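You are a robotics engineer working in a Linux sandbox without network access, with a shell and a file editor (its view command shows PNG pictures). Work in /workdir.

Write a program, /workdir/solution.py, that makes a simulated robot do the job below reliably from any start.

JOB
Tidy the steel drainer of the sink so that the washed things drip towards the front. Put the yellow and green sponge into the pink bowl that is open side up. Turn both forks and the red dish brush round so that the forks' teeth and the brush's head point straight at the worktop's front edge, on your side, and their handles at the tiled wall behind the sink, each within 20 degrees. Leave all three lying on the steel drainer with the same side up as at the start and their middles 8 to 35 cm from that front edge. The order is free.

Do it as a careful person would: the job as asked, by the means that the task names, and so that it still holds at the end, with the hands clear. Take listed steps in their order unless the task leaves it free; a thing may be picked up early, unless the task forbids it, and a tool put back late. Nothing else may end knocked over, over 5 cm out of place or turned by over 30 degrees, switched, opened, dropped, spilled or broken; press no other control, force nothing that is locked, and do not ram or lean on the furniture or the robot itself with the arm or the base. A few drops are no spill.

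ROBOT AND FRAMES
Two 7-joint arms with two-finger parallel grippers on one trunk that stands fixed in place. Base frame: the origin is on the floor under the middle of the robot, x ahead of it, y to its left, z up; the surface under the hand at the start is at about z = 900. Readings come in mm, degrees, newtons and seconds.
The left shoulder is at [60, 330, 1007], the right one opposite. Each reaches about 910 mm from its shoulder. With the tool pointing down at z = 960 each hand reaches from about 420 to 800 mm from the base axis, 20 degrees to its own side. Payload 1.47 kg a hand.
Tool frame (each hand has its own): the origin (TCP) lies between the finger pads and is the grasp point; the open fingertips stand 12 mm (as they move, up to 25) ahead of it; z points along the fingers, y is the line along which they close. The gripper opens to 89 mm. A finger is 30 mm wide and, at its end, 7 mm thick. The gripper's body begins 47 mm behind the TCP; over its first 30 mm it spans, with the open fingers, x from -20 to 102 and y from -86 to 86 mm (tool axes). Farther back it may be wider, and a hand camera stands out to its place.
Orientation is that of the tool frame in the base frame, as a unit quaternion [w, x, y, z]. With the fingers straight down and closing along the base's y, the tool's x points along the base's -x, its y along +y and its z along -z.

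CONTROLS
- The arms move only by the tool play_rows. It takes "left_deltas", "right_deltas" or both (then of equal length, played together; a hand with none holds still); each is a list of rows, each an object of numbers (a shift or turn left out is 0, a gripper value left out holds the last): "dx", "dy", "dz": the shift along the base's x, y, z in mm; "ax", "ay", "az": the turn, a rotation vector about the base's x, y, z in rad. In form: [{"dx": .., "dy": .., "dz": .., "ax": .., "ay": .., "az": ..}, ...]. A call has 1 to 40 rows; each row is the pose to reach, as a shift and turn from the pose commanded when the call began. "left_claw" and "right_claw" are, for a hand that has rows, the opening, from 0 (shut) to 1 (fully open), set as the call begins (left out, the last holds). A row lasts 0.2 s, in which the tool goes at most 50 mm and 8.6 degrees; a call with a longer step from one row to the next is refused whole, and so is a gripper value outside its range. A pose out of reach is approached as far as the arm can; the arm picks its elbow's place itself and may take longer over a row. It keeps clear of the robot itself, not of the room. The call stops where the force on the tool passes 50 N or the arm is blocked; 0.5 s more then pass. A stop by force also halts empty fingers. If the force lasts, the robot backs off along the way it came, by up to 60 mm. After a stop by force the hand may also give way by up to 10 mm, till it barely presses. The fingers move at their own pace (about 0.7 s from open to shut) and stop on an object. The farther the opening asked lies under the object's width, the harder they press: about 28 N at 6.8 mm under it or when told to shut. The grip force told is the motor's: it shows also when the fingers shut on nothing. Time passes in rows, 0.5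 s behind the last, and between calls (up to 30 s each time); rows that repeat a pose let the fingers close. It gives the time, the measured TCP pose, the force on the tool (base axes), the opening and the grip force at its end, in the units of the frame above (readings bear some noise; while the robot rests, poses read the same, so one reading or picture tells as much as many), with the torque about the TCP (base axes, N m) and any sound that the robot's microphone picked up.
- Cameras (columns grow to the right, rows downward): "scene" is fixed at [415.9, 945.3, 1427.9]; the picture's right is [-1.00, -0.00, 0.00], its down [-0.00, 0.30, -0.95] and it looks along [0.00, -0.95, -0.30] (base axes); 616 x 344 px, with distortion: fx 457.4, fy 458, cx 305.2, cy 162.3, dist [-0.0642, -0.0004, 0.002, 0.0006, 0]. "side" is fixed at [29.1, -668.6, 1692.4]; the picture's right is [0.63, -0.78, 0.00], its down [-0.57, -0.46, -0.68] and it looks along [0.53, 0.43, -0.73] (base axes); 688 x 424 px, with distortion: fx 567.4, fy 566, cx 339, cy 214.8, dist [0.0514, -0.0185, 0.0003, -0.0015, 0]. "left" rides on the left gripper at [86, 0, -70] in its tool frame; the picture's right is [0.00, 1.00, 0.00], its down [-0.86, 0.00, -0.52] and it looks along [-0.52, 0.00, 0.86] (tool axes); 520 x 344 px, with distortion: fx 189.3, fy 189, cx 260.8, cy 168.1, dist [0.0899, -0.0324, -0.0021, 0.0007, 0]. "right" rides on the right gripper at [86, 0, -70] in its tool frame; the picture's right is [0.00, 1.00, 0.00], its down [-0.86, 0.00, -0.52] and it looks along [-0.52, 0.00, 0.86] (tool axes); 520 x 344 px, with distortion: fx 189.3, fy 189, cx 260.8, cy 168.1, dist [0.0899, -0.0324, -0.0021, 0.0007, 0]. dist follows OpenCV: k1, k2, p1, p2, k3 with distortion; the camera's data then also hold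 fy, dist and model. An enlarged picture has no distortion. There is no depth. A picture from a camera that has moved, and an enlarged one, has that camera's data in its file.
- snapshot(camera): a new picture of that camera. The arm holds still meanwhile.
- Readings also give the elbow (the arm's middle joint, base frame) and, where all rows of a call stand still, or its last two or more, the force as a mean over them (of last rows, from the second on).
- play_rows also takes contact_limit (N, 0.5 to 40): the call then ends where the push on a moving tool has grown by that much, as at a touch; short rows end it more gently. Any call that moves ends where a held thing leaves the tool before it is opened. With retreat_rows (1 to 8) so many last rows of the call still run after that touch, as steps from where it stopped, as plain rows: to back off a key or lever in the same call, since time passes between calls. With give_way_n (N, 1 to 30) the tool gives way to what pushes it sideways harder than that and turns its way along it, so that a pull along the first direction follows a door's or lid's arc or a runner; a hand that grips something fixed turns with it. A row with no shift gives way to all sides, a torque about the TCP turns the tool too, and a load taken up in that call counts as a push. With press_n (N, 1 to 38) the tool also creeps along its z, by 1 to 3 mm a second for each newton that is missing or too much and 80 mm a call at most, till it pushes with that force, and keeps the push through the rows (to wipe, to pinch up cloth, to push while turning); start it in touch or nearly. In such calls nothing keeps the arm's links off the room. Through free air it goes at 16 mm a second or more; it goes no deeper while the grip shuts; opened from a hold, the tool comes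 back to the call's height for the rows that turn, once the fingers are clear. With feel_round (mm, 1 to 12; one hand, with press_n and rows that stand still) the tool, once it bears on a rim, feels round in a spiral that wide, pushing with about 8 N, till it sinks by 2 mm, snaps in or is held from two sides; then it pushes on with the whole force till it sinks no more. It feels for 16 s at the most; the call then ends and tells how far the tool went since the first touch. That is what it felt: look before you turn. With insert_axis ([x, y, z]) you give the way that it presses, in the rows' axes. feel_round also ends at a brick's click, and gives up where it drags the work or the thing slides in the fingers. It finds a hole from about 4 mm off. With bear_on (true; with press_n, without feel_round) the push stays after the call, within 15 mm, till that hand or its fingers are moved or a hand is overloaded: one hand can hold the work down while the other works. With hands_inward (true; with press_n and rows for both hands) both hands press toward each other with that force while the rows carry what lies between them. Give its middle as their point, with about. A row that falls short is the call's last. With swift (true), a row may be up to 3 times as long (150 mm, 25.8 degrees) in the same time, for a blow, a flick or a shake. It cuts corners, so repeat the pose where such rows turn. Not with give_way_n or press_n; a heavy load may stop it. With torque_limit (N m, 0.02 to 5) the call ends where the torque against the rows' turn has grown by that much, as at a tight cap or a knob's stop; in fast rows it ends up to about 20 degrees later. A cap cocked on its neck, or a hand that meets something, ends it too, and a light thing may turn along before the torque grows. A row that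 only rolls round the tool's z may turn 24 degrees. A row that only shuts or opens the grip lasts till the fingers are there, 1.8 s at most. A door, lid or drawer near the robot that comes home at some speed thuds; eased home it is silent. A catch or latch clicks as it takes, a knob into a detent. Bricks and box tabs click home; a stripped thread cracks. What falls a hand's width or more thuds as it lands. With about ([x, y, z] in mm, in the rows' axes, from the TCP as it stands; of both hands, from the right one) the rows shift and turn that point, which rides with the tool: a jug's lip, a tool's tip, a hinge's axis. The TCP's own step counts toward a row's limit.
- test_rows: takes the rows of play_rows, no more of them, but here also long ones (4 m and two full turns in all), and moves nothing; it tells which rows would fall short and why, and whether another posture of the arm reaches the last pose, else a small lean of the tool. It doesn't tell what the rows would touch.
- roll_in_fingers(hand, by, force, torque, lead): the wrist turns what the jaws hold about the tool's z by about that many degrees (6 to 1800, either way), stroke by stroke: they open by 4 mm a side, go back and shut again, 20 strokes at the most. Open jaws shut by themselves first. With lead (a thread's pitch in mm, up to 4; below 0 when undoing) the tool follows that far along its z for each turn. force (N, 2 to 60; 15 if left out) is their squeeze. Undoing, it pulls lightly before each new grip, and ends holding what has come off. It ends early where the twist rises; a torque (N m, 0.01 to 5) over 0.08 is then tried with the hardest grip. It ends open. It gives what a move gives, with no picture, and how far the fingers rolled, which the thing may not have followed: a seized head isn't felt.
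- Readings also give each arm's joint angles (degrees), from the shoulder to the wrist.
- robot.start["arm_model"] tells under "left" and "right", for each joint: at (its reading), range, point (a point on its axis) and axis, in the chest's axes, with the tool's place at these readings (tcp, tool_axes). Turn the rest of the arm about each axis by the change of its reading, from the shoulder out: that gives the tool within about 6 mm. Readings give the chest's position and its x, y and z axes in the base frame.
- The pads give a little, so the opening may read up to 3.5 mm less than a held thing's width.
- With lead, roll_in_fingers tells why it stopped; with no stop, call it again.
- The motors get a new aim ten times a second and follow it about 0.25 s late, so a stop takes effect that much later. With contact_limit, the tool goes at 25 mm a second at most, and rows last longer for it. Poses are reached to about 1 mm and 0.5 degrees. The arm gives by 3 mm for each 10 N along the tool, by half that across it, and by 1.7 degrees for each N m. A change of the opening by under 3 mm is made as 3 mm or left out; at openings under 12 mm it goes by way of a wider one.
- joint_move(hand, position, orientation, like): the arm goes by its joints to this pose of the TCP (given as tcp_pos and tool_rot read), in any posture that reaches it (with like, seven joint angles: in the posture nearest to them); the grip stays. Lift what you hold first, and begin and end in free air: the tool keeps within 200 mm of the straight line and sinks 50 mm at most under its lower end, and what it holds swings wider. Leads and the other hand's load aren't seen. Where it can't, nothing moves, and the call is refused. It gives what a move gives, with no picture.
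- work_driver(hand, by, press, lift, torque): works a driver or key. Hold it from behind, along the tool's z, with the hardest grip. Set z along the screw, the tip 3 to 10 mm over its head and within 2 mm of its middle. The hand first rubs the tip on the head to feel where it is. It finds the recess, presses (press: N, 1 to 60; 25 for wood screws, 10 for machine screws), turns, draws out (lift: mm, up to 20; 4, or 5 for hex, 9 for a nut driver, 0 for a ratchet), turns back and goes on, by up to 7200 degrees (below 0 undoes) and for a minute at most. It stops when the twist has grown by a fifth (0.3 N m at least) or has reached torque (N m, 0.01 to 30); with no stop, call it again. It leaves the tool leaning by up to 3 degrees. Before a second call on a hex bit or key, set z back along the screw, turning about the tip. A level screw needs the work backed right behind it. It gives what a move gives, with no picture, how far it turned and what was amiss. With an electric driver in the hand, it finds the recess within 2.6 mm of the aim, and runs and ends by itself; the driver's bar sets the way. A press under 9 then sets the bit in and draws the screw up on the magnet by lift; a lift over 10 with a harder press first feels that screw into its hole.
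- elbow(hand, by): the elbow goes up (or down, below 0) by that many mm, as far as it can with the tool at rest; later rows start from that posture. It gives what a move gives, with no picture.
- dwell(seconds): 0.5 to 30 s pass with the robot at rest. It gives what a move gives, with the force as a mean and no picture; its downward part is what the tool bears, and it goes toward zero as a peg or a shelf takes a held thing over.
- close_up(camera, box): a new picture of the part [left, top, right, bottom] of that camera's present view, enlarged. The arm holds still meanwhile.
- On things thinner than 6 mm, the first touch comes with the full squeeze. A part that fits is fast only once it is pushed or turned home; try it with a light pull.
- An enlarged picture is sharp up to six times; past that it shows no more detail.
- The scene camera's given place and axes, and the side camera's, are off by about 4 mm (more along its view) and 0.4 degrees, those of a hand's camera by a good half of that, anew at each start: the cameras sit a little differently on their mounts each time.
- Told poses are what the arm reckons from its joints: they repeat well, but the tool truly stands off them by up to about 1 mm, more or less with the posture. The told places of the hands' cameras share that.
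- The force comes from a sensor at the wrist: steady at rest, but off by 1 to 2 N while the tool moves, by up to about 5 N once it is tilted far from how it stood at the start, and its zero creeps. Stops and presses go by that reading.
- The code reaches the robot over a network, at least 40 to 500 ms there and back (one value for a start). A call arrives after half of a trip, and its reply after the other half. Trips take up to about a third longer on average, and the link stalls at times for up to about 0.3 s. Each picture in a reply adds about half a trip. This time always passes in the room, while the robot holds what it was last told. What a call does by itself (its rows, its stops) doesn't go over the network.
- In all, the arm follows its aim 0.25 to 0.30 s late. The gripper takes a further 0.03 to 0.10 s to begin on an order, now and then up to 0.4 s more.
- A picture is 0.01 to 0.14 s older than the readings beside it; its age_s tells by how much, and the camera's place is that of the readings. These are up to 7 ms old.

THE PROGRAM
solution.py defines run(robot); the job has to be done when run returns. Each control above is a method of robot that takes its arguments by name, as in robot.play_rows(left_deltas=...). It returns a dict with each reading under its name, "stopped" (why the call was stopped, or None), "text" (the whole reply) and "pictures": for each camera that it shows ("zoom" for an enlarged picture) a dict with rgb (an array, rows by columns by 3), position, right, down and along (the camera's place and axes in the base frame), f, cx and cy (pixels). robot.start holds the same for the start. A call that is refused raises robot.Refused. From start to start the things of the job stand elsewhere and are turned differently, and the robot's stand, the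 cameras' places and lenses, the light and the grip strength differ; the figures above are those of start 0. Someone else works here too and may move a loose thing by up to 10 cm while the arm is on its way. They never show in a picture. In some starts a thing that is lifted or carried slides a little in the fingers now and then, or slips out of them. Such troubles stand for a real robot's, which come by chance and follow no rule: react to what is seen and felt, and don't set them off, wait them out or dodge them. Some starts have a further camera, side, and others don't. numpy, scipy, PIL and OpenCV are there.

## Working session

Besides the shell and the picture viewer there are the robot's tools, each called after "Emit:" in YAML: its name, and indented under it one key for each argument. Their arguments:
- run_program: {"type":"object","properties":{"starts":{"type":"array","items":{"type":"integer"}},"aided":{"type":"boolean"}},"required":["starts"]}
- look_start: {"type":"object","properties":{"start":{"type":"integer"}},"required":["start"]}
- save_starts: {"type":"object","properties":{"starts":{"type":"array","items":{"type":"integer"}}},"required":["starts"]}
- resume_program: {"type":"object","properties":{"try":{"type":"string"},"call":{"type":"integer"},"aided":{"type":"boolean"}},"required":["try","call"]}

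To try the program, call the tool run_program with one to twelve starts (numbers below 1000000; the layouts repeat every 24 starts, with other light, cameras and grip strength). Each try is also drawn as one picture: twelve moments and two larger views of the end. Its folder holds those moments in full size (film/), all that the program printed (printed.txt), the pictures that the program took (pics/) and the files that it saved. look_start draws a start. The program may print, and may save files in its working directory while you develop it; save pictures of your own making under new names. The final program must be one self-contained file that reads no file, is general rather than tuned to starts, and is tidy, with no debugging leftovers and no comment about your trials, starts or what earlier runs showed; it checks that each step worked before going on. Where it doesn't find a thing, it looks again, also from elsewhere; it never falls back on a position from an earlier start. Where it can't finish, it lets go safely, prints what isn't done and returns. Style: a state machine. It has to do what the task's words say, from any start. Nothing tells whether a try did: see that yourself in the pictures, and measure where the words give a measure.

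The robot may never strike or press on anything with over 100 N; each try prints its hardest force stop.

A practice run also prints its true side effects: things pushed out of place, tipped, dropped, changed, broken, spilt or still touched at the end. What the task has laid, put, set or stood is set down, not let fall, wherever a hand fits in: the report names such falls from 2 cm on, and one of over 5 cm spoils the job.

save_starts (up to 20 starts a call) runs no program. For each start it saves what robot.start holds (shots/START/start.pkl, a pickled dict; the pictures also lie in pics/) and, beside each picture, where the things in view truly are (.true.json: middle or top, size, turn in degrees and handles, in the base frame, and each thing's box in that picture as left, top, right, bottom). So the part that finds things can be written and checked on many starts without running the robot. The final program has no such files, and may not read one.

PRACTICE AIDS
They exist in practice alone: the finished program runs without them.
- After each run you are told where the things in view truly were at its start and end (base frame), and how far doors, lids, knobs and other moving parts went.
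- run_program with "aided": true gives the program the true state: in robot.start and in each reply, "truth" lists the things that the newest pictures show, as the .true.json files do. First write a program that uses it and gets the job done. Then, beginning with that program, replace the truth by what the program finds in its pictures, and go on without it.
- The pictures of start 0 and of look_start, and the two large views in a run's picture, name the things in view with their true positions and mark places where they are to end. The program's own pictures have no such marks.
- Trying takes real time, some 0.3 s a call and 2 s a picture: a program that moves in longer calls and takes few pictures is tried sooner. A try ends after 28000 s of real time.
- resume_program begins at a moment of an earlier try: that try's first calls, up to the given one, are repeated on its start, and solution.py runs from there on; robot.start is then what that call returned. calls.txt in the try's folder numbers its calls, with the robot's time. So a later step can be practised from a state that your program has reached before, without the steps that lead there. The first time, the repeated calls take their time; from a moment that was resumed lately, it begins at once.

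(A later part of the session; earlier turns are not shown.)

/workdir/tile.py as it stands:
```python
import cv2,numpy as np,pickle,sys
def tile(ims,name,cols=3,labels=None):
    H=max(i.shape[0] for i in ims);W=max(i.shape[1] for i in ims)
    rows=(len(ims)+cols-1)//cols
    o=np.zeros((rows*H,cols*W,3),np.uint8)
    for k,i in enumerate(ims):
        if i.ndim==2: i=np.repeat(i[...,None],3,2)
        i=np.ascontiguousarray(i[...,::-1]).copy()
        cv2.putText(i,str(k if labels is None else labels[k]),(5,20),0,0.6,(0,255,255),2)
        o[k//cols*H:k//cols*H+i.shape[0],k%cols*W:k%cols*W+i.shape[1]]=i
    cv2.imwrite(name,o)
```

```bash
cd /workdir && cat src/c_vision.py
```

```text
# ------------------------------------------------------------------ seeing

# colour: (hue window, saturation window, least brightness)
COLOURS = {"red": ((-6, 21), (0.52, 2), 0.24), "pink": ((-55, 10), (0.10, 0.68), 0.33),
           "green": ((83, 160), (0.35, 2), 0.09), "yellow": ((33, 58), (0.55, 2), 0.3),
           "lime": ((60, 90), (0.48, 2), 0.2)}
LEAST_SCORE = {"sink": 0.2, "fork": 0.4, "brush": 0.45, "sponge": 0.45, "bowl": 0.4, "bottle": 0.5}


def finger_blocks(opening):
    """Convex pieces of the gripper that stand in its camera's view, as corners in the tool frame."""
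    inner, tip = opening / 2 - 1.5, fingertip(opening)
    blocks = [list(product((-26, 26), (-48, 48), (-44, -100)))]
    for side in (-1, 1):
        def section(begin, end, z):
            return list(product((-18, 18), (side * (inner + begin), side * (inner + end)), (z,)))
        blocks.append(section(0, 11, tip + 2) + section(0, 17, tip - 36))
        blocks.append(section(0, 22, tip - 33) + section(0, 48, tip - 62) + section(-12, 40, tip - 85))
    return [np.array(block, float) for block in blocks]


class View:
    """A picture with its camera placed in a frame; what the gripper hides reads as NaN."""

    def __init__(self, picture, frame, opening=None, tcp=None, axes=None):
        self.picture = picture
        self.rgb = np.asarray(picture["rgb"], np.float32) / 255
        self.hidden = np.zeros(self.rgb.shape[:2], np.uint8)
        self.maps = {}
        self.set_frame(Frame())
        if opening is not None:
            for block in finger_blocks(opening):
                self.hide(tcp + block @ axes.T)
        self.set_frame(frame)

    def set_frame(self, frame):
        self.origin = frame.inward(self.picture["position"])
        self.axes = np.array([self.picture[key] for key in ("right", "down", "along")], float) @ frame.axes

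    def hide(self, corners):
        pixels = np.round(np.stack(self.project(corners, clip=False), -1)).astype(np.int32)
        cv2.fillConvexPoly(self.hidden, cv2.convexHull(pixels), 1)
        self.maps.clear()

    def project(self, points, clip=True):
        local = ((points - self.origin) @ self.axes.T).astype(np.float32)
        depth = np.maximum(local[..., 2], 1)
        x, y = local[..., 0] / depth, local[..., 1] / depth
        behind = x * x + y * y > 3.2
        r2 = np.minimum(x * x + y * y, 3.2)
        lens = self.picture.get("dist")
        k1, k2, p1, p2, k3 = map(float, np.zeros(5) if lens is None else lens)
        gain = 1 + r2 * (k1 + r2 * (k2 + r2 * k3))
        column = self.picture["f"] * (x * gain + 2 * p1 * x * y + p2 * (r2 + 2 * x * x)) + self.picture["cx"]
        row = (self.picture.get("fy") or self.picture["f"]) * (
            y * gain + p1 * (r2 + 2 * y * y) + 2 * p2 * x * y) + self.picture["cy"]
        if clip:
            column = np.where(behind | (local[..., 2] < 1), -99, column)
        return column.astype(np.float32), row.astype(np.float32)

    def evidence(self, colour):
        """How much each pixel has this colour (0 to 1); for steel, its log brightness."""
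        if colour not in self.maps:
            if colour == "steel":
                image = np.log(self.rgb.min(2) + 0.08)
            else:
                hue, saturation, value = cv2.split(cv2.cvtColor(cv2.GaussianBlur(self.rgb, (0, 0), 0.7),
                                                                cv2.COLOR_RGB2HSV))
                hues, saturations, darkest = COLOURS[colour]
                image = np.clip(((hues[1] - hues[0]) / 2 - np.abs(wrap(hue - sum(hues) / 2))) / 6 + 0.5, 0, 1)
                image *= np.clip(np.minimum(saturation - saturations[0], saturations[1] - saturation) / 0.1 + 0.5, 0, 1)
                image *= np.clip((value - darkest) / (0.5 * darkest) + 0.5, 0, 1)
            self.maps[colour] = np.where(self.hidden, np.nan, image).astype(np.float32)
        return self.maps[colour]

    def sample(self, colour, points):
        """The evidence at points (rows, columns, 3)."""
        return cv2.remap(self.evidence(colour), *self.project(points), cv2.INTER_LINEAR, borderValue=np.nan)


def known_mean(values, axis, least=1):
    """The mean of what is not NaN, counting at least so many values."""
    return np.nansum(values, axis) / np.maximum(np.isfinite(values).sum(axis), least)


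def match(views, shape, places, margin, least_share=0.7):
    """For each place, how well the pictures show the shape's outline there: 1 at best."""
    edge, outward = shape.outline[:, :3], np.pad(shape.outline[:, 3:5], ((0, 0), (0, 1)))
    inner = placed(edge - outward * np.minimum(margin, shape.outline[:, 5:6]), places)
    outer = placed(edge + outward * np.minimum(margin, shape.outline[:, 6:7]), places)
    contrast = np.array([view.sample(shape.colour, inner) - view.sample(shape.colour, outer) for view in views])
    if shape.colour == "steel":
        contrast = np.tanh(contrast / 0.25)
    # Glare and things in the way spoil single views, so the best view of each edge counts extra.
    edges = (np.fmax.reduce(contrast, 0) + known_mean(contrast, 0)) / 2
    return known_mean(edges, 1, least_share * len(edge))


def fit(views, shape, place, steps):
    """Homes in on a shape from a rough place; steps are (along, across, turn, margin)."""
    place = np.array(place, float)
    for *step, margin in steps:
        offsets = np.array(list(product(*[np.arange(-3, 4) * size if size else [0.0] for size in step])))
        places = placed(offsets, place) + [0, 0, place[2]]
        scores = match(views, shape, places, margin)
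        place = np.average(places, 0, np.exp((scores - scores.max()) / 0.01))
    return Thing(shape, np.r_[place[:2], wrap(place[2])], float(match(views, shape, [place], margin)[0]))


FIT_STEPS = {"fork": [(4, 2, 1.5, 4), (1.5, 0.7, 0.5, 2.5)],
             "brush": [(6, 4, 3, 8), (2, 1.2, 0.8, 4)],
             "sponge": [(5, 5, 5, 10), (1.5, 1.5, 1.5, 5.5)],
             "bowl": [(8, 8, 0, 16), (2, 2, 0, 7)],
             "sink": [(2, 2, 0.3, 4), (0.8, 0.8, 0.1, 3)]}


def refit(views, thing):
    """The thing as the views show it near its known place, or None."""
    found = fit(views, thing.shape, thing.place, FIT_STEPS[thing.name])
    return found if found.score >= LEAST_SCORE[thing.name] else None


def lies_unmoved(views, thing):
    """Whether views from its grasp show the thing at its known place, rather than slid along."""
    offsets = np.array(list(product(np.arange(-105, 106, 3.0), np.arange(-15, 16, 1.5), (-2, 0, 2))))
    places = placed(offsets, thing.place) + [0, 0, thing.place[2]]
    scores = match(views, thing.shape, places, FIT_STEPS[thing.name][-1][3], least_share=0.4)
    here = scores[(np.abs(offsets[:, 0]) < 16) & (np.abs(offsets[:, 1]) < 7)].max()
    return here > max(scores.max() - 0.06, 0.3)


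class TopView:
    """A square grid on the worktop's plane, whose pictures can be turned about its middle."""

    def __init__(self, middle, half_size, cell):
        self.middle, self.cell, self.half = np.array(middle, float), cell, int(half_size / cell)
        self.ticks = np.arange(-self.half, self.half + 1) * float(cell)

    def points(self, z):
        along, across = np.meshgrid(self.ticks, self.ticks)
        return np.stack([along + self.middle[0], across + self.middle[1], np.full_like(along, z)], -1)

    def turned(self, image, yaw, outside):
        """The image with its columns counting along that heading and its rows to the left of it."""
        turn = cv2.getRotationMatrix2D((self.half, self.half), float(yaw), 1.0)
        return cv2.warpAffine(image, turn, image.shape[::-1], borderValue=outside)

    def place(self, row, column, yaw):
        return np.r_[placed(np.array([[self.ticks[column], self.ticks[row]]]), [*self.middle, yaw])[0], yaw]


def find_sink(views):
    """The sink frame's place in the frame of the views, or None."""
    top = TopView((450, 0), 1300, 5)
    slopes = np.zeros((2, len(top.ticks), len(top.ticks)), np.float32)
    for view in views:
        image = cv2.GaussianBlur(view.sample("steel", top.points(PLATE_Z + 1)), (5, 5), 0.9)
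        slope = np.array(np.gradient(image)[::-1])
        slopes += np.nan_to_num(slope / (np.hypot(*slope) + 0.08))
    low, size = top.half - 100, 220
    guesses = []
    for yaw in np.arange(-80, 81, 1.0):
        dx, dy = (top.turned(slope, yaw, 0) for slope in slopes)
        cos, sin = heading(yaw)
        sums = [np.cumsum(cos * dx + sin * dy, 0), np.cumsum(cos * dy - sin * dx, 1)]
        total = 0
        for axis, place, begin, end, brighter in SINK_EDGES:
            for at, sign in ((end, brighter), (begin, -brighter)):
                column, row = (low - 20 + round(value / top.cell) for value in ((place, at), (at, place))[axis])
                total = total + sign * sums[axis][row:row + size - 20, column:column + size - 60]
        row, column = np.unravel_index(np.argmax(total), total.shape)
        guesses.append((total[row, column], yaw, row + low - 20, column + low - 20))
    _, yaw, row, column = max(guesses)
    return refit(views, Thing(SINK, top.place(row, column, yaw), 0.0))


def bright_bars(views, count):
    """Rough places of the clearest thin bright bars on the worktop."""
    top = TopView((240, -20), 390, 1.5)
    points = top.points(905)
    images = [view.sample("steel", points) for view in views]
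    best, best_yaw = np.full(points.shape[:2], -1, np.float32), np.zeros(points.shape[:2])
    for yaw in np.arange(0, 180, 3.0):
        ridges = []
        for image in images:
            turned = top.turned(image, yaw, np.nan)
            turned = (turned + np.roll(turned, 1, 0) + np.roll(turned, -1, 0)) / 3
            ridges.append(turned - np.maximum(np.roll(turned, 6, 0), np.roll(turned, -6, 0)))
        ridge = np.clip(np.nan_to_num(np.fmax.reduce(ridges)) / 0.35, -0.5, 1)
        bars = top.turned(cv2.blur(ridge, (81, 1)), -yaw, -1)
        best_yaw[bars > best] = yaw
        best = np.maximum(best, bars)
    places = []
    for _ in range(count):
        row, column = np.unravel_index(np.argmax(best), best.shape)
        places.append(np.r_[points[row, column, :2], best_yaw[row, column]])
        reach = heading(best_yaw[row, column]) * 45 / top.cell
        cv2.line(best, *(tuple(int(c) for c in (column, row) + way * reach) for way in (-1, 1)), -1, 11)
    return places


def find_forks(views, others):
    """All that looks like a fork and is not one of the other things, the best first."""
    offsets = np.array(list(product(np.arange(-30, 91, 5.0), (-2, 0, 2), (-2, 0, 2))))
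    rough = []
    for bar, flip in product(bright_bars(views, 30), (0, 180)):
        places = placed(offsets, bar + [0, 0, flip]) + [0, 0, bar[2] + flip]
        scores = match(views, FORK, places, 4)
        rough.append(Thing(FORK, places[np.argmax(scores)], scores.max()))
    rough.sort(key=lambda thing: -thing.score)
    rough = [fork for fork in rough if not any(coincide(fork, other) for other in others)]
    fitted = [refit(views, thing) for thing in rough[:12]]
    forks = []
    for fork in sorted((f for f in fitted if f and within(f.place, FORK_AREA)), key=lambda f: -f.score):
        if not any(coincide(fork, other) for other in forks):
            forks.append(fork)
    return forks


def coincide(one, other):
    """Whether two things take up much of the same room."""
    spheres = other.spheres()
    gaps = (cdist(one.spheres()[:, :2], spheres[:, :2]) - spheres[:, 3]).min(1)
    return np.mean(gaps < 3) > 0.3


def area_grid(spacing, z):
    us, vs = np.meshgrid(*(np.arange(low, high, spacing) for low, high in WORK_AREA))
    return np.stack([us, vs, np.full_like(us, z)], -1)


def find_coloured(views, shape, yaws):
    """The best match of a coloured shape in the work area, or None."""
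    steps = FIT_STEPS[shape.name]
    spacing = steps[0][3]
    grid = area_grid(spacing, np.median(shape.outline[:, 2]))
    seen = np.nan_to_num(np.fmax.reduce([view.sample(shape.colour, grid) for view in views]))
    cells = 1 + 2 * int(0.7 * np.hypot(*shape.outline[:, :2].T).min() / spacing)    # the middle may be covered
    middles = grid[cv2.dilate(seen, np.ones((cells, cells))) > 0.4][:, :2]
    if not len(middles):
        return None
    rough = []
    for yaw in yaws:
        places = np.pad(middles, ((0, 0), (0, 1)), constant_values=yaw)
        scores = match(views, shape, places, 1.3 * spacing)
        rough.append(Thing(shape, places[np.argmax(scores)], scores.max()))
    rough.sort(key=lambda thing: -thing.score)
    fitted = [refit(views, thing) for thing in rough[:4]]
    return max(filter(None, fitted), key=lambda thing: thing.score, default=None)


def find_sponge(views):
    sponges = [find_coloured(views, shape, range(0, 180, 15)) for shape in (SPONGE, SPONGE_FLIPPED)]
    return max(filter(None, sponges), key=lambda sponge: sponge.score, default=None)


def find_bottle(views):
    """Where the soap bottle's colour fills its body in every view and ends at its foot, or None."""
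    def filled(points):
        seen = [view.sample(BOTTLE.colour, placed(points, middles)) for view in views]
        return known_mean(np.concatenate(seen, 1), 1, len(points))

    middles = area_grid(6, 0).reshape(-1, 3)
    scores = filled(BOTTLE.outline)
    if scores.max() < LEAST_SCORE["bottle"]:
        return None
    scores -= 0.5 * filled(np.array([(*(34 * way), PLATE_Z) for way in heading(np.arange(0, 360, 20))]))
    return Thing(BOTTLE, np.average(middles, 0, np.exp((scores - scores.max()) / 0.03)), float(scores.max()))


def sponge_share(views, points):
    """The largest share of these points that has the sponge's colours in one of the views."""
    return max(known_mean(view.sample("green", points[None]) + view.sample("yellow", points[None]),
                          1, 0.7 * len(points))[0] for view in views)


def sponge_in_bowl(views, bowl):
    """Whether the sponge shows through the bowl's opening."""
    ticks = np.arange(-80, 81, 4.0)
    disc = np.array([(a, b, BOWL_RIM_Z) for a, b in product(ticks, ticks) if np.hypot(a, b) < 80])
    return sponge_share(views, placed(disc, bowl.place)) > 0.08


def sponge_clings(views, pose):
    """Whether the sponge still fills the room between the open fingertips of the hand at this pose."""
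    between = np.array(list(product(np.arange(-44, 45, 4.0), np.arange(-36, 37, 4.0), [15])))
    return sponge_share(views, pose[:3] + between @ tool_axes(pose).T) > 0.58


def bowl_below(views, bowl, pose, load):
    """Whether the bowl's rim shows at its known place, past the spheres of the hand's load."""
    cube = np.array(list(product((-1, 1), repeat=3)))
    corners = (load[:, None, :3] + load[:, None, 3:] * cube).reshape(-1, 3)
    for view in views:
        view.hide(pose[:3] + corners @ tool_axes(pose).T)
    nearby = bowl.place + list(product((-6, 0, 6), (-6, 0, 6), [0]))
    return match(views, BOWL, nearby, 10, least_share=0.15).max() > 0.85
```

```bash
cd /workdir && cat src/d_plan.py src/e_arm.py
```

```text
# ------------------------------------------------------------------ planning

@dataclass(frozen=True)
class Handling:
    """How a kind of thing is gripped; of each choice, the first is the best."""
    offsets: tuple       # along the thing, from its middle
    openings: tuple      # on the way down
    leans: tuple
    tip_z: float         # where the fingertips end up
    squeeze: float       # the opening asked for the grip
    held: tuple          # what the opening reads with the thing in it
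    early_touch: float   # how far above its drop it may bear
    release: float       # the opening that lets it go


HANDLING = {
    "fork": Handling((0, -15, 10, -30, -45), (31, 23, 17), (0, 8, -8), PLATE_Z, 0, (3.5, 15), 6, 28),
    "brush": Handling((-10, -25, 5, -40, 20, -60), (54, 44, 36), (0, 12, -12, 24, 38), 908.5, 0, (12, 32), 12, 48),
    "sponge": Handling((0, -12, 12), (FULL_OPENING, 76), (0, 12, -12, 24, -24), 908.0, 42, (34, 64), 22, 80),
}
LANES = {"fork": (200.0, 105.0), "brush": (205.0, -70.0)}     # where they are best laid
PIVOTS = [(200, 30), (200, -20), (160, 0), (160, 70), (240, 60), (120, 30), (120, 100), (260, -20)]
HEIGHTS = (0, 12, 25, 45, 70, 85, 110, 150, 190)              # tried in turn above the least one
LIFT, STRADDLE, HOVER = 22.0, 40.0, 100.0                     # heights above a grasp
BOWL_ENTRY_Z = 960.0
WAY_MARGIN = 10.0
MOST_STRETCH, MOST_TWIST = 640.0, 178.0


def hand_spheres(opening):
    """The hand as spheres in the tool frame."""
    inner, tip = opening / 2, fingertip(opening)
    spheres = [(0, 0, -110, 46), (0, 0, -160, 46), (0, 0, -205, 46), (0, 0, -HAND_LENGTH, 50),
               (-47, 0, -107, 30), (50, 0, -90, 25)]
    for side in (-1, 1):
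        spheres += [(0, side * 28, -75, 30), (88, side * 18, -76, 27),
                    (0, side * (inner + 27), tip - 68, 17), (0, side * (inner + 12), tip - 46, 15)]
        spheres += [(across, side * (inner + half), tip - back, half + 0.5) for across in (-11, 0, 11)
                    for back, half in ((3, 3.5), (12, 4.5), (22, 6), (32, 7.5))]
    return np.array(spheres, float)


def crowding(gaps, wanted):
    """The cost of having less room than wanted: endless with none."""
    return np.where(gaps > 0, 4 * np.maximum(1 - gaps / wanted, 0) ** 2, np.inf)


class Room:
    """What the arm can reach from its shoulder, between the furniture and some loose things."""

    def __init__(self, shoulder, things):
        self.shoulder = shoulder
        self.bowls = [thing for thing in things if thing.shape is BOWL]
        self.obstacles = np.vstack([beads(line, 20) for line in TAP_LINES]
                                   + [thing.spheres() for thing in things if thing.shape is not BOWL])

    def posture(self, poses, axes):
        """The wrist, the forearm's direction and whether the joints allow it, with the elbow up."""
        def square_to(vectors, axis):
            return unit(vectors - np.sum(vectors * axis, -1, keepdims=True) * axis)

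        flange = poses[:, :3] - HAND_LENGTH * axes[..., 2]
        forearm = unit(flange - self.shoulder)
        for _ in range(3):
            outward = square_to(forearm, axes[..., 2])
            wrist = flange - WRIST_OFFSET * outward
            stretch = np.linalg.norm(wrist - self.shoulder, axis=-1, keepdims=True)
            cosine = (stretch ** 2 + FOREARM ** 2 - UPPER_ARM ** 2) / (2 * stretch * FOREARM)
            bend = np.arccos(np.clip(cosine, -1, 1)) + FOREARM_KINK
            way = unit(wrist - self.shoulder)
            forearm = np.cos(bend) * way - np.sin(bend) * square_to(UP, way)
        twist = poses[:, 3] - bearing(flange - self.shoulder)
        twist += wrap(bearing(np.einsum("ni,nij->nj", outward, axes)) - twist)
        return wrist, forearm, (stretch[:, 0] < MOST_STRETCH) & (np.abs(twist) < MOST_TWIST)

    def gaps(self, poses, body):
        """The least gap around the arm and the spheres on its tool at each pose; -inf out of reach."""
        poses = np.atleast_2d(poses)
        axes = tool_axes(poses)
        wrist, forearm, allowed = self.posture(poses, axes)
        links = wrist[:, None] - np.array([0, 70, 140, 210])[:, None] * forearm[:, None]
        centres = np.concatenate([poses[:, None, :3] + body[:, :3] @ axes.transpose(0, 2, 1), links], 1)
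        points = centres[allowed].reshape(-1, 3)
        nearest = (cdist(points, self.obstacles[:, :3]) - self.obstacles[:, 3]).min(1)
        for low, high in FIXED_BOXES:
            nearest = np.minimum(nearest, np.linalg.norm(points - np.clip(points, low, high), axis=1))
        for bowl in self.bowls:
            wall = np.array([BOWL_RADIUS - BOWL_FOOT_RADIUS, BOWL_RIM_Z - PLATE_Z])
            radius = np.linalg.norm(points[:, :2] - bowl.place[:2], axis=1)
            local = np.column_stack([radius - BOWL_FOOT_RADIUS, points[:, 2] - PLATE_Z])
            on_wall = np.clip(local @ wall / (wall @ wall), 0, 1)[:, None] * wall
            nearest = np.minimum(nearest, np.linalg.norm(local - on_wall, axis=1) - 3)
        gaps = np.full(len(poses), -np.inf)
        gaps[allowed] = (nearest.reshape(-1, centres.shape[1]) - np.r_[body[:, 3], 65, 58, 58, 58]).min(1)
        return gaps

    def pulled_in(self, pose, body):
        """The first pose with room on the way from this one toward the shoulder; with none, itself."""
        pose = np.asarray(pose, float)
        poses = pose + np.arange(0, 300, 10)[:, None] * np.r_[unit(self.shoulder[:2] - pose[:2]), 0, 0, 0]
        return poses[np.argmax(self.gaps(poses, body) > WAY_MARGIN + 2)]

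    def route(self, begin, end, body, least_z):
        """The lowest free way up from one pose, across and down to another, or None."""
        for margin, z in product((WAY_MARGIN, 2), least_z + np.array(HEIGHTS)):
            up, down = at_least(begin, z), at_least(end, z)
            if self.gaps([up, down] if up[2] > begin[2] + 3 else [down], body).min() <= margin:
                continue
            if self.gaps(steps_along([down, end], 10, 5), body).min() <= 0:
                continue
            pivots = sorted(PIVOTS, key=lambda p: np.hypot(*(up[:2] - p)) + np.hypot(*(down[:2] - p)))
            turn = down[3:] - up[3:]
            detours = [[np.r_[pivot, z, up[3:] + share * turn], np.r_[pivot, z, down[3:] - share * turn]]
                       for pivot in pivots for share in (0, 0.15)]
            for detour in [[], [np.r_[down[:3], up[3:]]], *detours]:
                way = [up, *detour, down]
                if self.gaps(steps_along(way, 15, 7), body).min() > margin:
                    return way
        return None


@dataclass(frozen=True)
class Plan:
    thing: Thing
    grasp: np.ndarray
    opening: float
    way: list = None
    drop: np.ndarray = None
    cost: float = 0.0

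    def load(self):
        """The gripped thing's spheres in the tool frame."""
        spheres = self.thing.spheres()
        return np.column_stack([(spheres[:, :3] - self.grasp[:3]) @ tool_axes(self.grasp), spheres[:, 3]])

    def body(self, opening=None):
        """The hand's spheres, by default at its grip, with those of its load."""
        return np.vstack([hand_spheres(opening or np.mean(HANDLING[self.thing.name].held)), self.load()])


def grasps(room, thing):
    """The ways to grip a thing that have room, as plans without a delivery, the best first."""
    handling = HANDLING[thing.name]
    tip = fingertip(np.mean(handling.held))
    plans = []
    for (i, offset), (j, opening), lean in product(enumerate(handling.offsets), enumerate(handling.openings),
                                                   handling.leans):
        z = handling.tip_z + tip * np.cos(np.radians(lean)) + 15 * np.sin(np.radians(abs(lean)))
        point = thing.place[:2] + offset * heading(thing.place[2])
        poses = np.array([(*point, z, thing.place[2] + turn, lean) for turn in (-360, -180, 0, 180, 360)])
        gaps = np.min([room.gaps(poses + [0, 0, height, 0, 0], hand_spheres(opening))
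                       for height in (0, STRADDLE / 2, STRADDLE)], 0)
        costs = 0.25 * i + 0.4 * j + abs(lean) / 8 + np.abs(poses[:, 3]) / 400 + crowding(gaps, 12)
        plans += [Plan(thing, pose, opening, cost=cost) for pose, cost in zip(poses, costs) if np.isfinite(cost)]
    return sorted(plans, key=lambda plan: plan.cost)


def drainer_drops(room, plan):
    """Poses that lay the gripped utensil on the drainer, head to the front, and their costs."""
    thing, grasp = plan.thing, plan.grasp
    spots = np.array(list(product(np.arange(125, 290, 25.0), np.arange(-135, 136, 10.0), (0, -5, 5), (-360, 0, 360))))
    turns = wrap(FRONT_YAW - thing.place[2]) + spots[:, 2] + spots[:, 3]
    arm = placed((grasp[:2] - thing.place[:2])[None], np.column_stack([spots[:, :2], turns]))[:, 0]
    poses = np.column_stack([arm, np.tile(grasp[2:], (len(spots), 1)) + np.outer(turns, [0, 1, 0])])
    body = plan.body(HANDLING[thing.name].release)
    gaps = np.minimum(room.gaps(poses, body), room.gaps(raised(poses, STRADDLE), body))
    astray = np.abs(spots[:, :2] - LANES[thing.name]) @ [1 / 150, 1 / 120]
    return poses, astray + np.abs(spots[:, 2]) / 8 + np.abs(turns) / 400 + crowding(gaps, 45)


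def bowl_drops(room, plan):
    """Poses that bring the gripped sponge into the bowl, and their costs."""
    ways = np.array(list(product(np.arange(-165, 166, 15.0), (0, 10, 20, 28, 36))))
    tilts = ways[:, 1] - plan.grasp[4]
    offset = plan.load()[:, 0].mean()
    points = room.bowls[0].place[:2] + (0.5 * tilts - offset)[:, None] * heading(ways[:, 0])
    poses = np.column_stack([points, np.full(len(ways), BOWL_ENTRY_Z), ways])
    body = hand_spheres(HANDLING["sponge"].release)
    gaps = np.min([room.gaps(raised(poses, height), body) for height in (0, 35, 70)], 0)
    return poses, np.abs(tilts) / 15 + np.abs(ways[:, 0]) / 200 + crowding(gaps, 20)


def with_delivery(room, plan, begin):
    """The plan with the best drop and a way there from a pose, or None."""
    poses, costs = (bowl_drops if plan.thing.name == "sponge" else drainer_drops)(room, plan)
    for index in np.argsort(costs)[:min(6, np.isfinite(costs).sum())]:
        way = room.route(begin, poses[index], plan.body(), plan.grasp[2] + LIFT)
        if way:
            cost = plan.cost + costs[index] + (way[-1][2] - plan.grasp[2]) / 25
            return replace(plan, way=way, drop=poses[index], cost=cost)
    return None


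def plan_for(room, thing):
    """The best whole plan for a thing, or None."""
    best, tries = {}, Counter()
    for grasp in grasps(room, thing):
        side = round(grasp.grasp[3])
        if side not in best and tries[side] < 5:
            tries[side] += 1
            plan = with_delivery(room, grasp, grasp.grasp)
            if plan:
                best[side] = plan
    return min(best.values(), key=lambda plan: plan.cost, default=None)


# ------------------------------------------------------------------ moving

BRISK, GENTLE, FEELING = (35.0, 8.0), (18.0, 6.0), (4.0, 2.0)     # mm and degrees a row
ROWS_A_CALL = 20                                                  # keeps a call's turn under half a round


class Hitch(Exception):
    """A step did not go as planned."""


def tool_of(reading, hand):
    """A hand's opening, TCP and axes in the base frame."""
    w, *xyz = reading[f"{hand}_tool_rot"]
    return (reading[f"{hand}_opening"], np.array(reading[f"{hand}_tcp_pos"], float),
            Rotation.from_quat([*xyz, w]).as_matrix())


def views_of(reading, frame):
    return [View(picture, frame, *(tool_of(reading, camera) if camera in SHOULDERS else ()))
            for camera, picture in reading["pictures"].items()]


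class Arm:
    """One arm, whose poses are given in a frame."""

    def __init__(self, robot, hand):
        self.robot, self.hand = robot, hand
        self.reading = robot.start
        self.frame = Frame()

    @property
    def shoulder(self):
        return self.frame.inward(SHOULDERS[self.hand])

    @property
    def opening(self):
        return self.reading[f"{self.hand}_opening"]

    @property
    def pose(self):
        _, tcp, axes = tool_of(self.reading, self.hand)
        tcp, axes = self.frame.inward(tcp), self.frame.axes.T @ axes
        last_joint = self.reading[f"{self.hand}_joint angles"][6]
        wound = bearing(tcp - self.shoulder) + (last_joint if self.hand == "left" else -last_joint)
        yaw = wound + wrap(bearing(axes[:, 1]) + 90 - wound)
        return np.r_[tcp, yaw, np.degrees(np.arctan2(axes[2, 0], -axes[2, 2]))]

    def play(self, rows, **options):
        rows = [dict(zip(("dx", "dy", "dz", "ax", "ay", "az"), map(float, row))) for row in rows]
        self.reading = self.robot.play_rows(**{f"{self.hand}_deltas": rows}, **options)
        return self.reading["stopped"]

    def move(self, goal, pace=BRISK, touch=None):
        """Goes straight to a pose. With touch (N) it may end at a contact, and tells whether it did."""
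        poses = steps_along([self.pose, goal], *pace)
        for part in np.array_split(poses, np.ceil(len(poses) / ROWS_A_CALL)):
            _, tcp, axes = tool_of(self.reading, self.hand)
            turns = Rotation.from_matrix(self.frame.axes @ tool_axes(part) @ axes.T).as_rotvec()
            stopped = self.play(np.hstack([self.frame.outward(part[:, :3]) - tcp, turns]),
                                **({"contact_limit": touch} if touch else {}))
            if stopped and touch:
                return True
            if stopped:
                raise Hitch(stopped)
            error = self.pose - part[-1]
            if np.linalg.norm(error[:3]) > 8 or np.abs(error[3:]).max() > 5:
                raise Hitch("the arm fell short of its pose")
        return False

    def follow(self, way, pace=BRISK):
        for pose in way:
            if np.abs(pose - self.pose).max() > 2.5:
                self.move(pose, pace)

    def straighten(self):
        """Brings the elbow back up, since it strays sideways from move to move."""
        ahead = unit(self.pose[:2] - HAND_LENGTH * tool_axes(self.pose)[:2, 2] - self.shoulder[:2])
        elbow = self.frame.inward(self.reading[f"{self.hand}_elbow"]) - self.shoulder
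        if abs(ahead[0] * elbow[1] - ahead[1] * elbow[0]) > 40:
            self.reading = self.robot.elbow(hand=self.hand, by=200)

    def grip(self, opening):
        if abs(opening - self.opening) > 3:
            self.play([np.zeros(6)] * 2, **{f"{self.hand}_claw": opening / FULL_OPENING})

    def holds(self, handling):
        low, high = handling.held
        return low < self.opening < high and self.reading[f"{self.hand}_finger_force"] > 3

    def look(self, camera=None):
        return views_of({**self.reading, **self.robot.snapshot(camera=camera or self.hand)}, self.frame)
```

```bash
cd /workdir && cat src/f_job.py src/z_dev.py
```

```text
# ------------------------------------------------------------------ the job

SURVEY_POSES = [(120, 30, TRAVEL_Z, 0, 14), (150, -140, TRAVEL_Z, 0, 20), (200, 0, TRAVEL_Z, 0, 45),
                (215, 190, TRAVEL_Z, -20, 15)]
FURTHER_POSES = [[(280, 40, TRAVEL_Z, 0, 15), (215, -60, TRAVEL_Z, 0, 10), (70, 110, TRAVEL_Z, 0, 8)],
                 [(200, 40, TRAVEL_Z, 70, 25), (200, -60, TRAVEL_Z, -70, 25), (260, -100, TRAVEL_Z, 0, 40)]]
BOWL_POSES = [(260, -20, 1090, 0, 40), (240, 50, 1090, 0, 25)]
CLEAR_Z = 1030.0                                 # fingertips pass over all but the bottle
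SURE_SCORE = {"fork": 0.7, "brush": 0.6, "sponge": 0.6, "bowl": 0.6, "bottle": 0.6}
MOST_ROUNDS, MOST_HITCHES = 24, 12
TRIES_IN_A_ROW = 3                               # then the other things have their turn


class State(Enum):
    PREPARE = auto()
    SURVEY = auto()
    CHOOSE = auto()
    APPROACH = auto()
    GRASP = auto()
    CARRY = auto()
    FIND_BOWL = auto()
    SET_DOWN = auto()
    RELEASE = auto()
    RECOVER = auto()
    FINISH = auto()


@dataclass
class Scene:
    """What the last survey showed."""
    things: list
    sponge_home: bool = False

    @classmethod
    def seen_in(cls, views):
        bowl = find_coloured(views, BOWL, [0])
        sponge_home = bool(bowl) and sponge_in_bowl(views, bowl)
        sponge = None if sponge_home else find_sponge(views)
        brush = find_coloured(views, BRUSH, range(0, 360, 10))
        forks = sorted(find_forks(views, [brush] if brush else [])[:2], key=lambda fork: -fork.place[1])
        return cls([thing for thing in (sponge, *forks, brush, bowl, find_bottle(views)) if thing], sponge_home)

    def named(self, name):
        return [thing for thing in self.things if thing.name == name]

    def missing(self):
        wanted = {"sponge": 0 if self.sponge_home else 1, "bowl": 1, "fork": 2, "brush": 1}
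        return [name for name, count in wanted.items() for _ in range(count - len(self.named(name)))]

    def doubtful(self):
        return bool(self.missing() or not self.named("bottle")
                    or any(thing.score < SURE_SCORE[thing.name] for thing in self.things))

    def untidy(self):
        """The things that still have to be moved, in the order to try them."""
        def lies_right(thing):
            return within(thing.place, GOAL_AREA) and abs(wrap(thing.place[2] - FRONT_YAW)) < GOAL_YAW_SLACK
        return [thing for thing in self.things
                if thing.name == "sponge" or (thing.name in LANES and not lies_right(thing))]

    def update(self, old, new):
        self.things = [new if thing is old else thing for thing in self.things]


class Job:
    """The state machine: each state's method does one step, checks it and names the next state."""

    def __init__(self, robot):
        self.robot = robot
        self.arm = self.plan = None
        self.scene = Scene([])
        self.tries, self.hitches = Counter(), 0
        self.steps = {State.PREPARE: self.prepare, State.SURVEY: self.survey, State.CHOOSE: self.choose,
                      State.APPROACH: self.approach, State.GRASP: self.grasp, State.CARRY: self.carry,
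                      State.FIND_BOWL: self.find_bowl, State.SET_DOWN: self.set_down,
                      State.RELEASE: self.release, State.RECOVER: self.recover}

    def run(self):
        state = State.PREPARE
        while state is not State.FINISH:
            try:
                state = self.steps[state]()
            except (Hitch, self.robot.Refused) as hitch:
                print(f"{state.name}: {hitch}")
                self.hitches += 1
                state = State.RECOVER if self.arm and self.hitches <= MOST_HITCHES else State.FINISH
        self.finish()

    def room(self, without=None):
        return Room(self.arm.shoulder, [thing for thing in self.scene.things if thing is not without])

    def go_near(self, pose, held=None):
        """Takes the hand, with the thing of a plan if held, to a pose or as near as there is room."""
        room = self.room(without=held.thing if held else None)
        body = held.body() if held else hand_spheres(self.arm.opening)
        begin, goal = room.pulled_in(at_least(self.arm.pose, CLEAR_Z), body), room.pulled_in(pose, body)
        way = room.route(begin, goal, body, CLEAR_Z)
        if way:
            self.arm.follow([begin, *way, goal])
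            self.arm.straighten()
        return bool(way)

    def prepare(self):
        """Finds the sink, takes the nearer arm for the job and parks the other."""
        arms = [Arm(self.robot, hand) for hand in SHOULDERS]
        views = views_of(self.robot.start, Frame())
        sink = find_sink(views)
        for arm in arms:
            if not sink:
                arm.move(np.r_[arm.pose[:3], 0, 30])
                views += arm.look() + arm.look("scene")
                sink = find_sink(views)
        if not sink:
            raise Hitch("the sink is not to be seen")
        frame = Frame(sink.place)
        middle = frame.outward([*PLATE_MIDDLE, PLATE_Z])
        self.arm, idle = sorted(arms, key=lambda arm: np.linalg.norm(arm.shoulder - middle))
        self.arm.frame = frame
        idle.move(np.r_[PARKING_X, idle.shoulder[1], PARKING_Z, 0.6 * idle.pose[3], 0])
        return State.SURVEY

    def survey(self):
        """Looks over the drainer, from more places as long as something is in doubt."""
        views = []
        for poses in [SURVEY_POSES, *FURTHER_POSES]:
            for pose in poses:
                if self.go_near(pose):
                    self.arm.grip(FULL_OPENING)
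                views += self.arm.look()
            if poses is SURVEY_POSES:
                self.settle_frame(views)
            self.scene = Scene.seen_in(views)
            if not self.scene.doubtful():
                break
        return State.CHOOSE

    def settle_frame(self, views):
        """Fits the sink frame anew to close views of it."""
        sink = refit(views, Thing(SINK, np.zeros(3), 0.0))
        if sink:
            old = self.arm.frame
            self.arm.frame = Frame([*old.outward([*sink.place[:2], 0])[:2], old.place[2] + sink.place[2]])
            for view in views:
                view.set_frame(self.arm.frame)

    def choose(self):
        if sum(self.tries.values()) >= MOST_ROUNDS:
            return State.FINISH
        for thing in sorted(self.scene.untidy(), key=lambda thing: self.tries[thing.name] // TRIES_IN_A_ROW):
            if thing.name != "sponge" or self.scene.named("bowl"):
                self.plan = plan_for(self.room(without=thing), thing)
                if self.plan:
                    self.tries[thing.name] += 1
                    return State.APPROACH
        return State.FINISH

    def approach(self):
        """Hovers over the thing and makes sure, from close by, that it still lies there."""
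        thing = self.plan.thing
        self.arm.grip(self.plan.opening)
        if not self.go_near(raised(self.plan.grasp, HOVER)):
            raise Hitch(f"no free way over the {thing.name}")
        seen = refit(self.arm.look(), thing)
        if not seen or np.linalg.norm(seen.place[:2] - thing.place[:2]) > 12:
            print(f"The {thing.name} is not where it was: looking again.")
            return State.SURVEY
        self.scene.update(thing, seen)
        self.plan = plan_for(self.room(without=seen), seen) or self.plan
        return State.GRASP

    def grasp(self):
        arm, plan, handling = self.arm, self.plan, HANDLING[self.plan.thing.name]
        arm.grip(plan.opening)
        way = self.room(without=plan.thing).route(arm.pose, plan.grasp, hand_spheres(plan.opening),
                                                  plan.grasp[2] + STRADDLE)
        if not way:
            raise Hitch(f"no free way to the {plan.thing.name}")
        arm.follow(way, GENTLE)
        arm.move(raised(plan.grasp, -6 if handling.tip_z <= PLATE_Z else 0), FEELING, touch=3)
        if arm.pose[2] > plan.grasp[2] + 7:
            raise Hitch(f"the fingers met something on their way to the {plan.thing.name}")
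        if not lies_unmoved(arm.look(), plan.thing):
            raise Hitch(f"the {plan.thing.name} has been moved")
        arm.grip(handling.squeeze)
        if not arm.holds(handling):
            raise Hitch(f"the fingers did not get the {plan.thing.name}")
        return State.CARRY

    def deliver(self):
        self.arm.follow(self.plan.way, GENTLE)
        if not self.arm.holds(HANDLING[self.plan.thing.name]):
            raise Hitch(f"the {self.plan.thing.name} has slipped out")

    def carry(self):
        """Brings the thing over its place, and for the sponge makes sure that the bowl is still there."""
        self.deliver()
        if self.plan.thing.name == "sponge" and not bowl_below(
                self.arm.look(), self.scene.named("bowl")[0], self.arm.pose, self.plan.load()):
            return State.FIND_BOWL
        return State.SET_DOWN

    def find_bowl(self):
        """Backs off with the sponge, looks for the bowl from there and goes to it anew."""
        views = []
        for pose in BOWL_POSES:
            self.go_near(pose, held=self.plan)
            views += self.arm.look()
        bowl = find_coloured(views, BOWL, [0])
        if not bowl:
            raise Hitch("the bowl is not to be seen")
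        self.scene.update(self.scene.named("bowl")[0], bowl)
        plan = with_delivery(self.room(without=self.plan.thing), self.plan, self.arm.pose)
        if not plan:
            raise Hitch("no free way to the bowl")
        self.plan = plan
        self.deliver()
        return State.SET_DOWN

    def set_down(self):
        """Lowers the thing until it bears."""
        name, drop = self.plan.thing.name, self.plan.drop
        self.arm.move(raised(drop, -30 if name == "sponge" else -6), FEELING, touch=3)
        if self.arm.pose[2] > drop[2] + HANDLING[name].early_touch:
            raise Hitch(f"the {name} met something on its way down")
        return State.RELEASE

    def release(self):
        """Opens the fingers and backs out; a sponge that comes along on a finger is put down again."""
        arm, name, low = self.arm, self.plan.thing.name, self.arm.pose
        self.plan = None
        arm.grip(HANDLING[name].release)
        for _ in range(TRIES_IN_A_ROW):
            arm.move(raised(low, 2 * STRADDLE if name == "sponge" else STRADDLE), GENTLE)
            if name != "sponge" or not sponge_clings(arm.look(), arm.pose):
                return State.SURVEY
            arm.move(low, FEELING, touch=3)
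            arm.grip(FULL_OPENING)
        raise Hitch("the sponge clings to a finger")

    def recover(self):
        self.let_go()
        return State.SURVEY

    def let_go(self):
        """Sets down what the hand still holds, if it can where that lay, and lifts the hand off it."""
        arm, plan = self.arm, self.plan
        if plan and arm.holds(HANDLING[plan.thing.name]):
            with suppress(Hitch):
                room = self.room(without=plan.thing)
                arm.follow(room.route(arm.pose, plan.grasp, plan.body(), plan.grasp[2] + LIFT) or [], GENTLE)
            arm.move(np.r_[arm.pose[:2], plan.grasp[2] - 6, arm.pose[3:]], FEELING, touch=3)
        if plan:
            arm.grip(plan.opening)
        self.plan = None
        with suppress(Hitch):
            arm.follow([at_least(arm.pose, BOWL_ENTRY_Z + 15)], GENTLE)

    def finish(self):
        if self.arm:
            try:
                self.let_go()
                if self.arm.pose[2] < TRAVEL_Z - 10:
                    self.go_near(SURVEY_POSES[0])
            except (Hitch, self.robot.Refused) as hitch:
                print(f"The hand could not be taken clear: {hitch}")
        left = ([f"{name} not found" for name in self.scene.missing()]
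                + [f"{thing.name} not in its place" for thing in self.scene.untidy()])
        print("Not done: " + ", ".join(left) + "." if left else "The drainer is tidy.")


def run(robot):
    Job(robot).run()


# ================================================================== development only
import pickle as _pickle, time as _time
np.set_printoptions(precision=1, suppress=True, linewidth=200)

_file = open("log.txt", "w")
_print = print


def _log(*a):
    _print(*a, file=_file, flush=True)


def print(*a):
    _print(*a)
    _log("MSG", *a)


class _Spy:
    def __init__(self, robot):
        self._robot, self.start, self.Refused = robot, robot.start, robot.Refused
        self.last = robot.start
        self.log, self.state, self.truth, self.job, self.calls = [], "START", robot.start.get("truth"), None, 0

    def __getattr__(self, name):
        def call(**args):
            reply = getattr(self._robot, name)(**args)
            self.calls += 1
            if reply.get("pictures"):
                self.truth = reply.get("truth")
                kept = {k: v for k, v in {**self.last, **reply}.items() if k != "pictures"}
                kept["pictures"] = {c: {**p, "rgb": cv2.imencode(".png", np.ascontiguousarray(p["rgb"]))[1]} for c, p in reply["pictures"].items()}
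                self.log.append((self.state, self.job.arm.frame.place if self.job.arm else None, kept))
            if name in ("play_rows", "elbow"):
                self.last = reply
                hand = args.get("hand") or ("left" if "left_deltas" in args else "right")
                arm = Arm(self._robot, hand)
                arm.reading = reply
                if self.job.arm and self.job.arm.hand == hand:
                    arm.frame = self.job.arm.frame
                _log(f"   {self.calls:3d} t{reply['time_s']:.0f} {hand[0]} {arm.pose} o{reply[hand + '_opening']} g{reply[hand + '_finger_force']} F{reply[hand + '_wrist_force']}"
                      f" {'ELBOW' if name == 'elbow' else ''} q {np.round(reply[hand + '_joint angles']).astype(int)} ez {reply[hand + '_elbow'][2]:.0f}", ("STOP " + reply["stopped"].replace("the force on the tool changed by as much as was asked", "touch").split("; the commanded")[0]) if reply["stopped"] else "",
                      [l for l in reply["text"].split("\n") if "sound" in l.lower()] or "")
            return reply
        return call


def _true(spy):
    out = []
    frame = spy.job.arm.frame
    for x in spy.truth or []:
        if x["name"] in ("fork", "dish brush", "sponge", "mixing bowl", "dish soap bottle"):
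            p = frame.inward(x["centre"])
            yaw = wrap(x.get("yaw", np.nan) + (90 if x["name"] == "fork" else 0) - frame.place[2])
            out.append("%s(%.0f,%.0f,%.0f|%.0f|%s)" % (x["name"].split()[-1], *p, yaw, x.get("tilt")))
    return " ".join(sorted(out))


def run(robot):
    spy = _Spy(robot)
    job = spy.job = Job(spy)

    def traced(state, step):
        def go():
            spy.state = state.name
            t0 = _time.process_time()
            result = step()
            if state is State.SURVEY:
                _log("SCENE", job.arm.frame.place, "home" if job.scene.sponge_home else "", " ".join("%s(%.0f,%.0f|%.0f)%.2f" % (t.name, *t.place, t.score) for t in job.scene.things), "cpu %.1f" % (_time.process_time() - t0))
            if state in (State.CHOOSE, State.APPROACH) and job.plan:
                p = job.plan
                _log(state.name, p.thing.name, p.thing.place, "%.2f" % p.thing.score, "grasp", p.grasp, p.opening, "drop", p.drop, "z", round(p.way[-1][2]))
            if state in (State.SURVEY, State.APPROACH) and spy.truth:
                _log("TRUE ", _true(spy))
            return result
        return go
    job.steps = {state: traced(state, step) for state, step in job.steps.items()}
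    try:
        job.run()
    finally:
        _pickle.dump(spy.log, open("log.pkl", "wb"))
```

```bash
cd /workdir && cat exp_tail.py; echo ------; cat brief.sh; echo ------; cat core.py; echo -----; cat sheet.py; ls runs | tail -20; cat judge.py
```

```text
def run(robot):
    import pickle
    job = Job(robot)
    job.arm = Arm(robot, "right"); job.arm.frame = Frame([337.0, -269.0, 0]); job.survey()
    arm, out = job.arm, []
    for thing in [t for t in job.scene.things if t.name in HANDLING][::-1]:
        room = job.room(without=thing)
        sides = {}
        for g in grasps(room, thing):
            sides.setdefault(round(g.grasp[3]) % 360, g)
        for g in list(sides.values())[:2 if thing.name != "sponge" else 1]:
            arm.grip(g.opening)
            job.go_near(raised(g.grasp, HOVER))
            seen = refit(arm.look(), thing) or thing
            base = g.grasp + np.r_[(seen.place - thing.place)[:2], 0, (seen.place - thing.place)[2], 0]
            for along, across in ((-90, 5), (-60, -5), (-35, 3), (0, 0), (35, -3), (60, 5), (90, 0)):
                if thing.name == "sponge" and abs(along) > 70: continue
                shift = placed(np.array([[along, across]], float), [0, 0, seen.place[2]])[0]
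                pose = base + np.r_[shift, 1.5, 0, 0]
                if room.gaps(pose, hand_spheres(g.opening))[0] < 2 or (thing.name != "sponge" and along > 40 and arm.opening < 30): continue
                try:
                    arm.follow([np.r_[arm.pose[:2], pose[2] + 45, arm.pose[3:]], raised(pose, 45), raised(pose, 15)], GENTLE)
                    arm.move(pose, FEELING, touch=2)
                except Hitch as h:
                    print(h); continue
                r = {**arm.reading, **robot.snapshot(camera=arm.hand)}
                out.append((thing.name, seen.place + np.r_[shift, 0], along, arm.frame.place, r))
            arm.move(raised(arm.pose, 60), GENTLE)
    pickle.dump(out, open("slid.pkl", "wb"))
------
#!/bin/bash
# brief.sh run : scenes and plans only
grep -hE "^(SCENE|CHOOSE|APPROACH|MSG)" /workdir/runs/$1/log.txt | cut -c1-${2:-200}
------
import glob,os
_d=os.path.dirname(os.path.abspath(__file__))
SRC=''.join(open(f).read() for f in sorted(glob.glob(_d+'/src/[a-f]_*.py')))
exec(compile(SRC,'core_src','exec'))
from truth import truth,start
def trueframe(T):
    t=[x for x in T if x['name']=='steel drainer'][0];a=t['yaw']+90
    return np.r_[np.array(t['top'][:2])-215*heading(a),a]
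def truethings(T,F):
    out=[]
    for x in T:
        n=x['name']
        if 'centre' not in x: continue
        p=F.inward(x['centre'])
        if n=='fork': out.append(Thing(FORK,np.r_[p[:2],wrap(x['yaw']+90-F.place[2])],1))
        if n=='dish brush': out.append(Thing(BRUSH,np.r_[p[:2],wrap(x['yaw']-F.place[2])],1))
        if n=='mixing bowl': out.append(Thing(BOWL,np.r_[p[:2],0],1))
        if n=='dish soap bottle': out.append(Thing(BOTTLE,np.r_[p[:2],0],1))
        if n=='sponge':
            if 'corners' in x:
                c=np.array(x['corners'])[:,:2];e=[c[1]-c[0],c[2]-c[1]];a=bearing(max(e,key=np.linalg.norm))
            else: a=x['yaw']+(0 if x['size'][0]>x['size'][1] else 90)
            out.append(Thing(SPONGE,np.r_[p[:2],(a-F.place[2])%180],1))
    return out
np.set_printoptions(precision=1,suppress=True,linewidth=200)
import pickle
from tile import tile
def load(run):
    d=sorted(glob.glob(f'{_d}/runs/{run}*'),key=len)[0]
    out=[]
    for state,place,r in pickle.load(open(d+'/log.pkl','rb')):
        for p in r['pictures'].values(): p['rgb']=cv2.imdecode(p['rgb'],1)
        out.append((state,Frame(place if place is not None else (0,0,0)),r))
    return out
def surveys(L):
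    """groups of consecutive SURVEY pictures"""
    out=[];prev=None;pt=None
    for state,F,r in L:
        if state=='SURVEY':
            if prev!='SURVEY' or r['time_s']-pt>12: out.append([])
            out[-1].append((F,r));pt=r['time_s']
        prev=state
    return out
def raw(v): return (v.rgb*(1-0.5*v.hidden[...,None])*255).astype(np.uint8)
def topimg(v,z=905,ur=(-30,450),vr=(-250,250),res=1.0):
    V_,U_=np.meshgrid(np.arange(vr[1],vr[0],-res),np.arange(ur[1],ur[0],-res))
    return cv2.remap(raw(v),*v.project(np.stack([U_,V_,np.full_like(U_,z)],-1)),cv2.INTER_LINEAR)
-----
import cv2,glob,sys
from tile import tile
fs=sorted(glob.glob(f'runs/{sys.argv[1]}/pics/*.png'))
if len(sys.argv)>2: fs=eval('fs['+sys.argv[2]+']')
ims=[cv2.resize(cv2.imread(f),(390,258))[...,::-1] for f in fs]
tile(ims,'view/sheet.png',min(4,len(ims)),[f.split('/')[-1][:-4] for f in fs])
014_start109
014_start110
014_start111
014_start112
014_start114
014_start115
014_start118
015_start104
016_start115
016_start117
016_start119
016_start120
016_start122
016_start123
016_start124
016_start125
016_start127
016_start132
016_start137
016_start141
"""judge.py: paste run_program's text on stdin -> checks of the end state"""
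import re,sys,numpy as np
txt=sys.stdin.read()
for m in re.finditer(r'start (\d+): (.*?)\n(?:truly, at the start.*?: (.*?)\n)truly, at the end.*?: (.*?)\n',txt,re.S):
    pass
```

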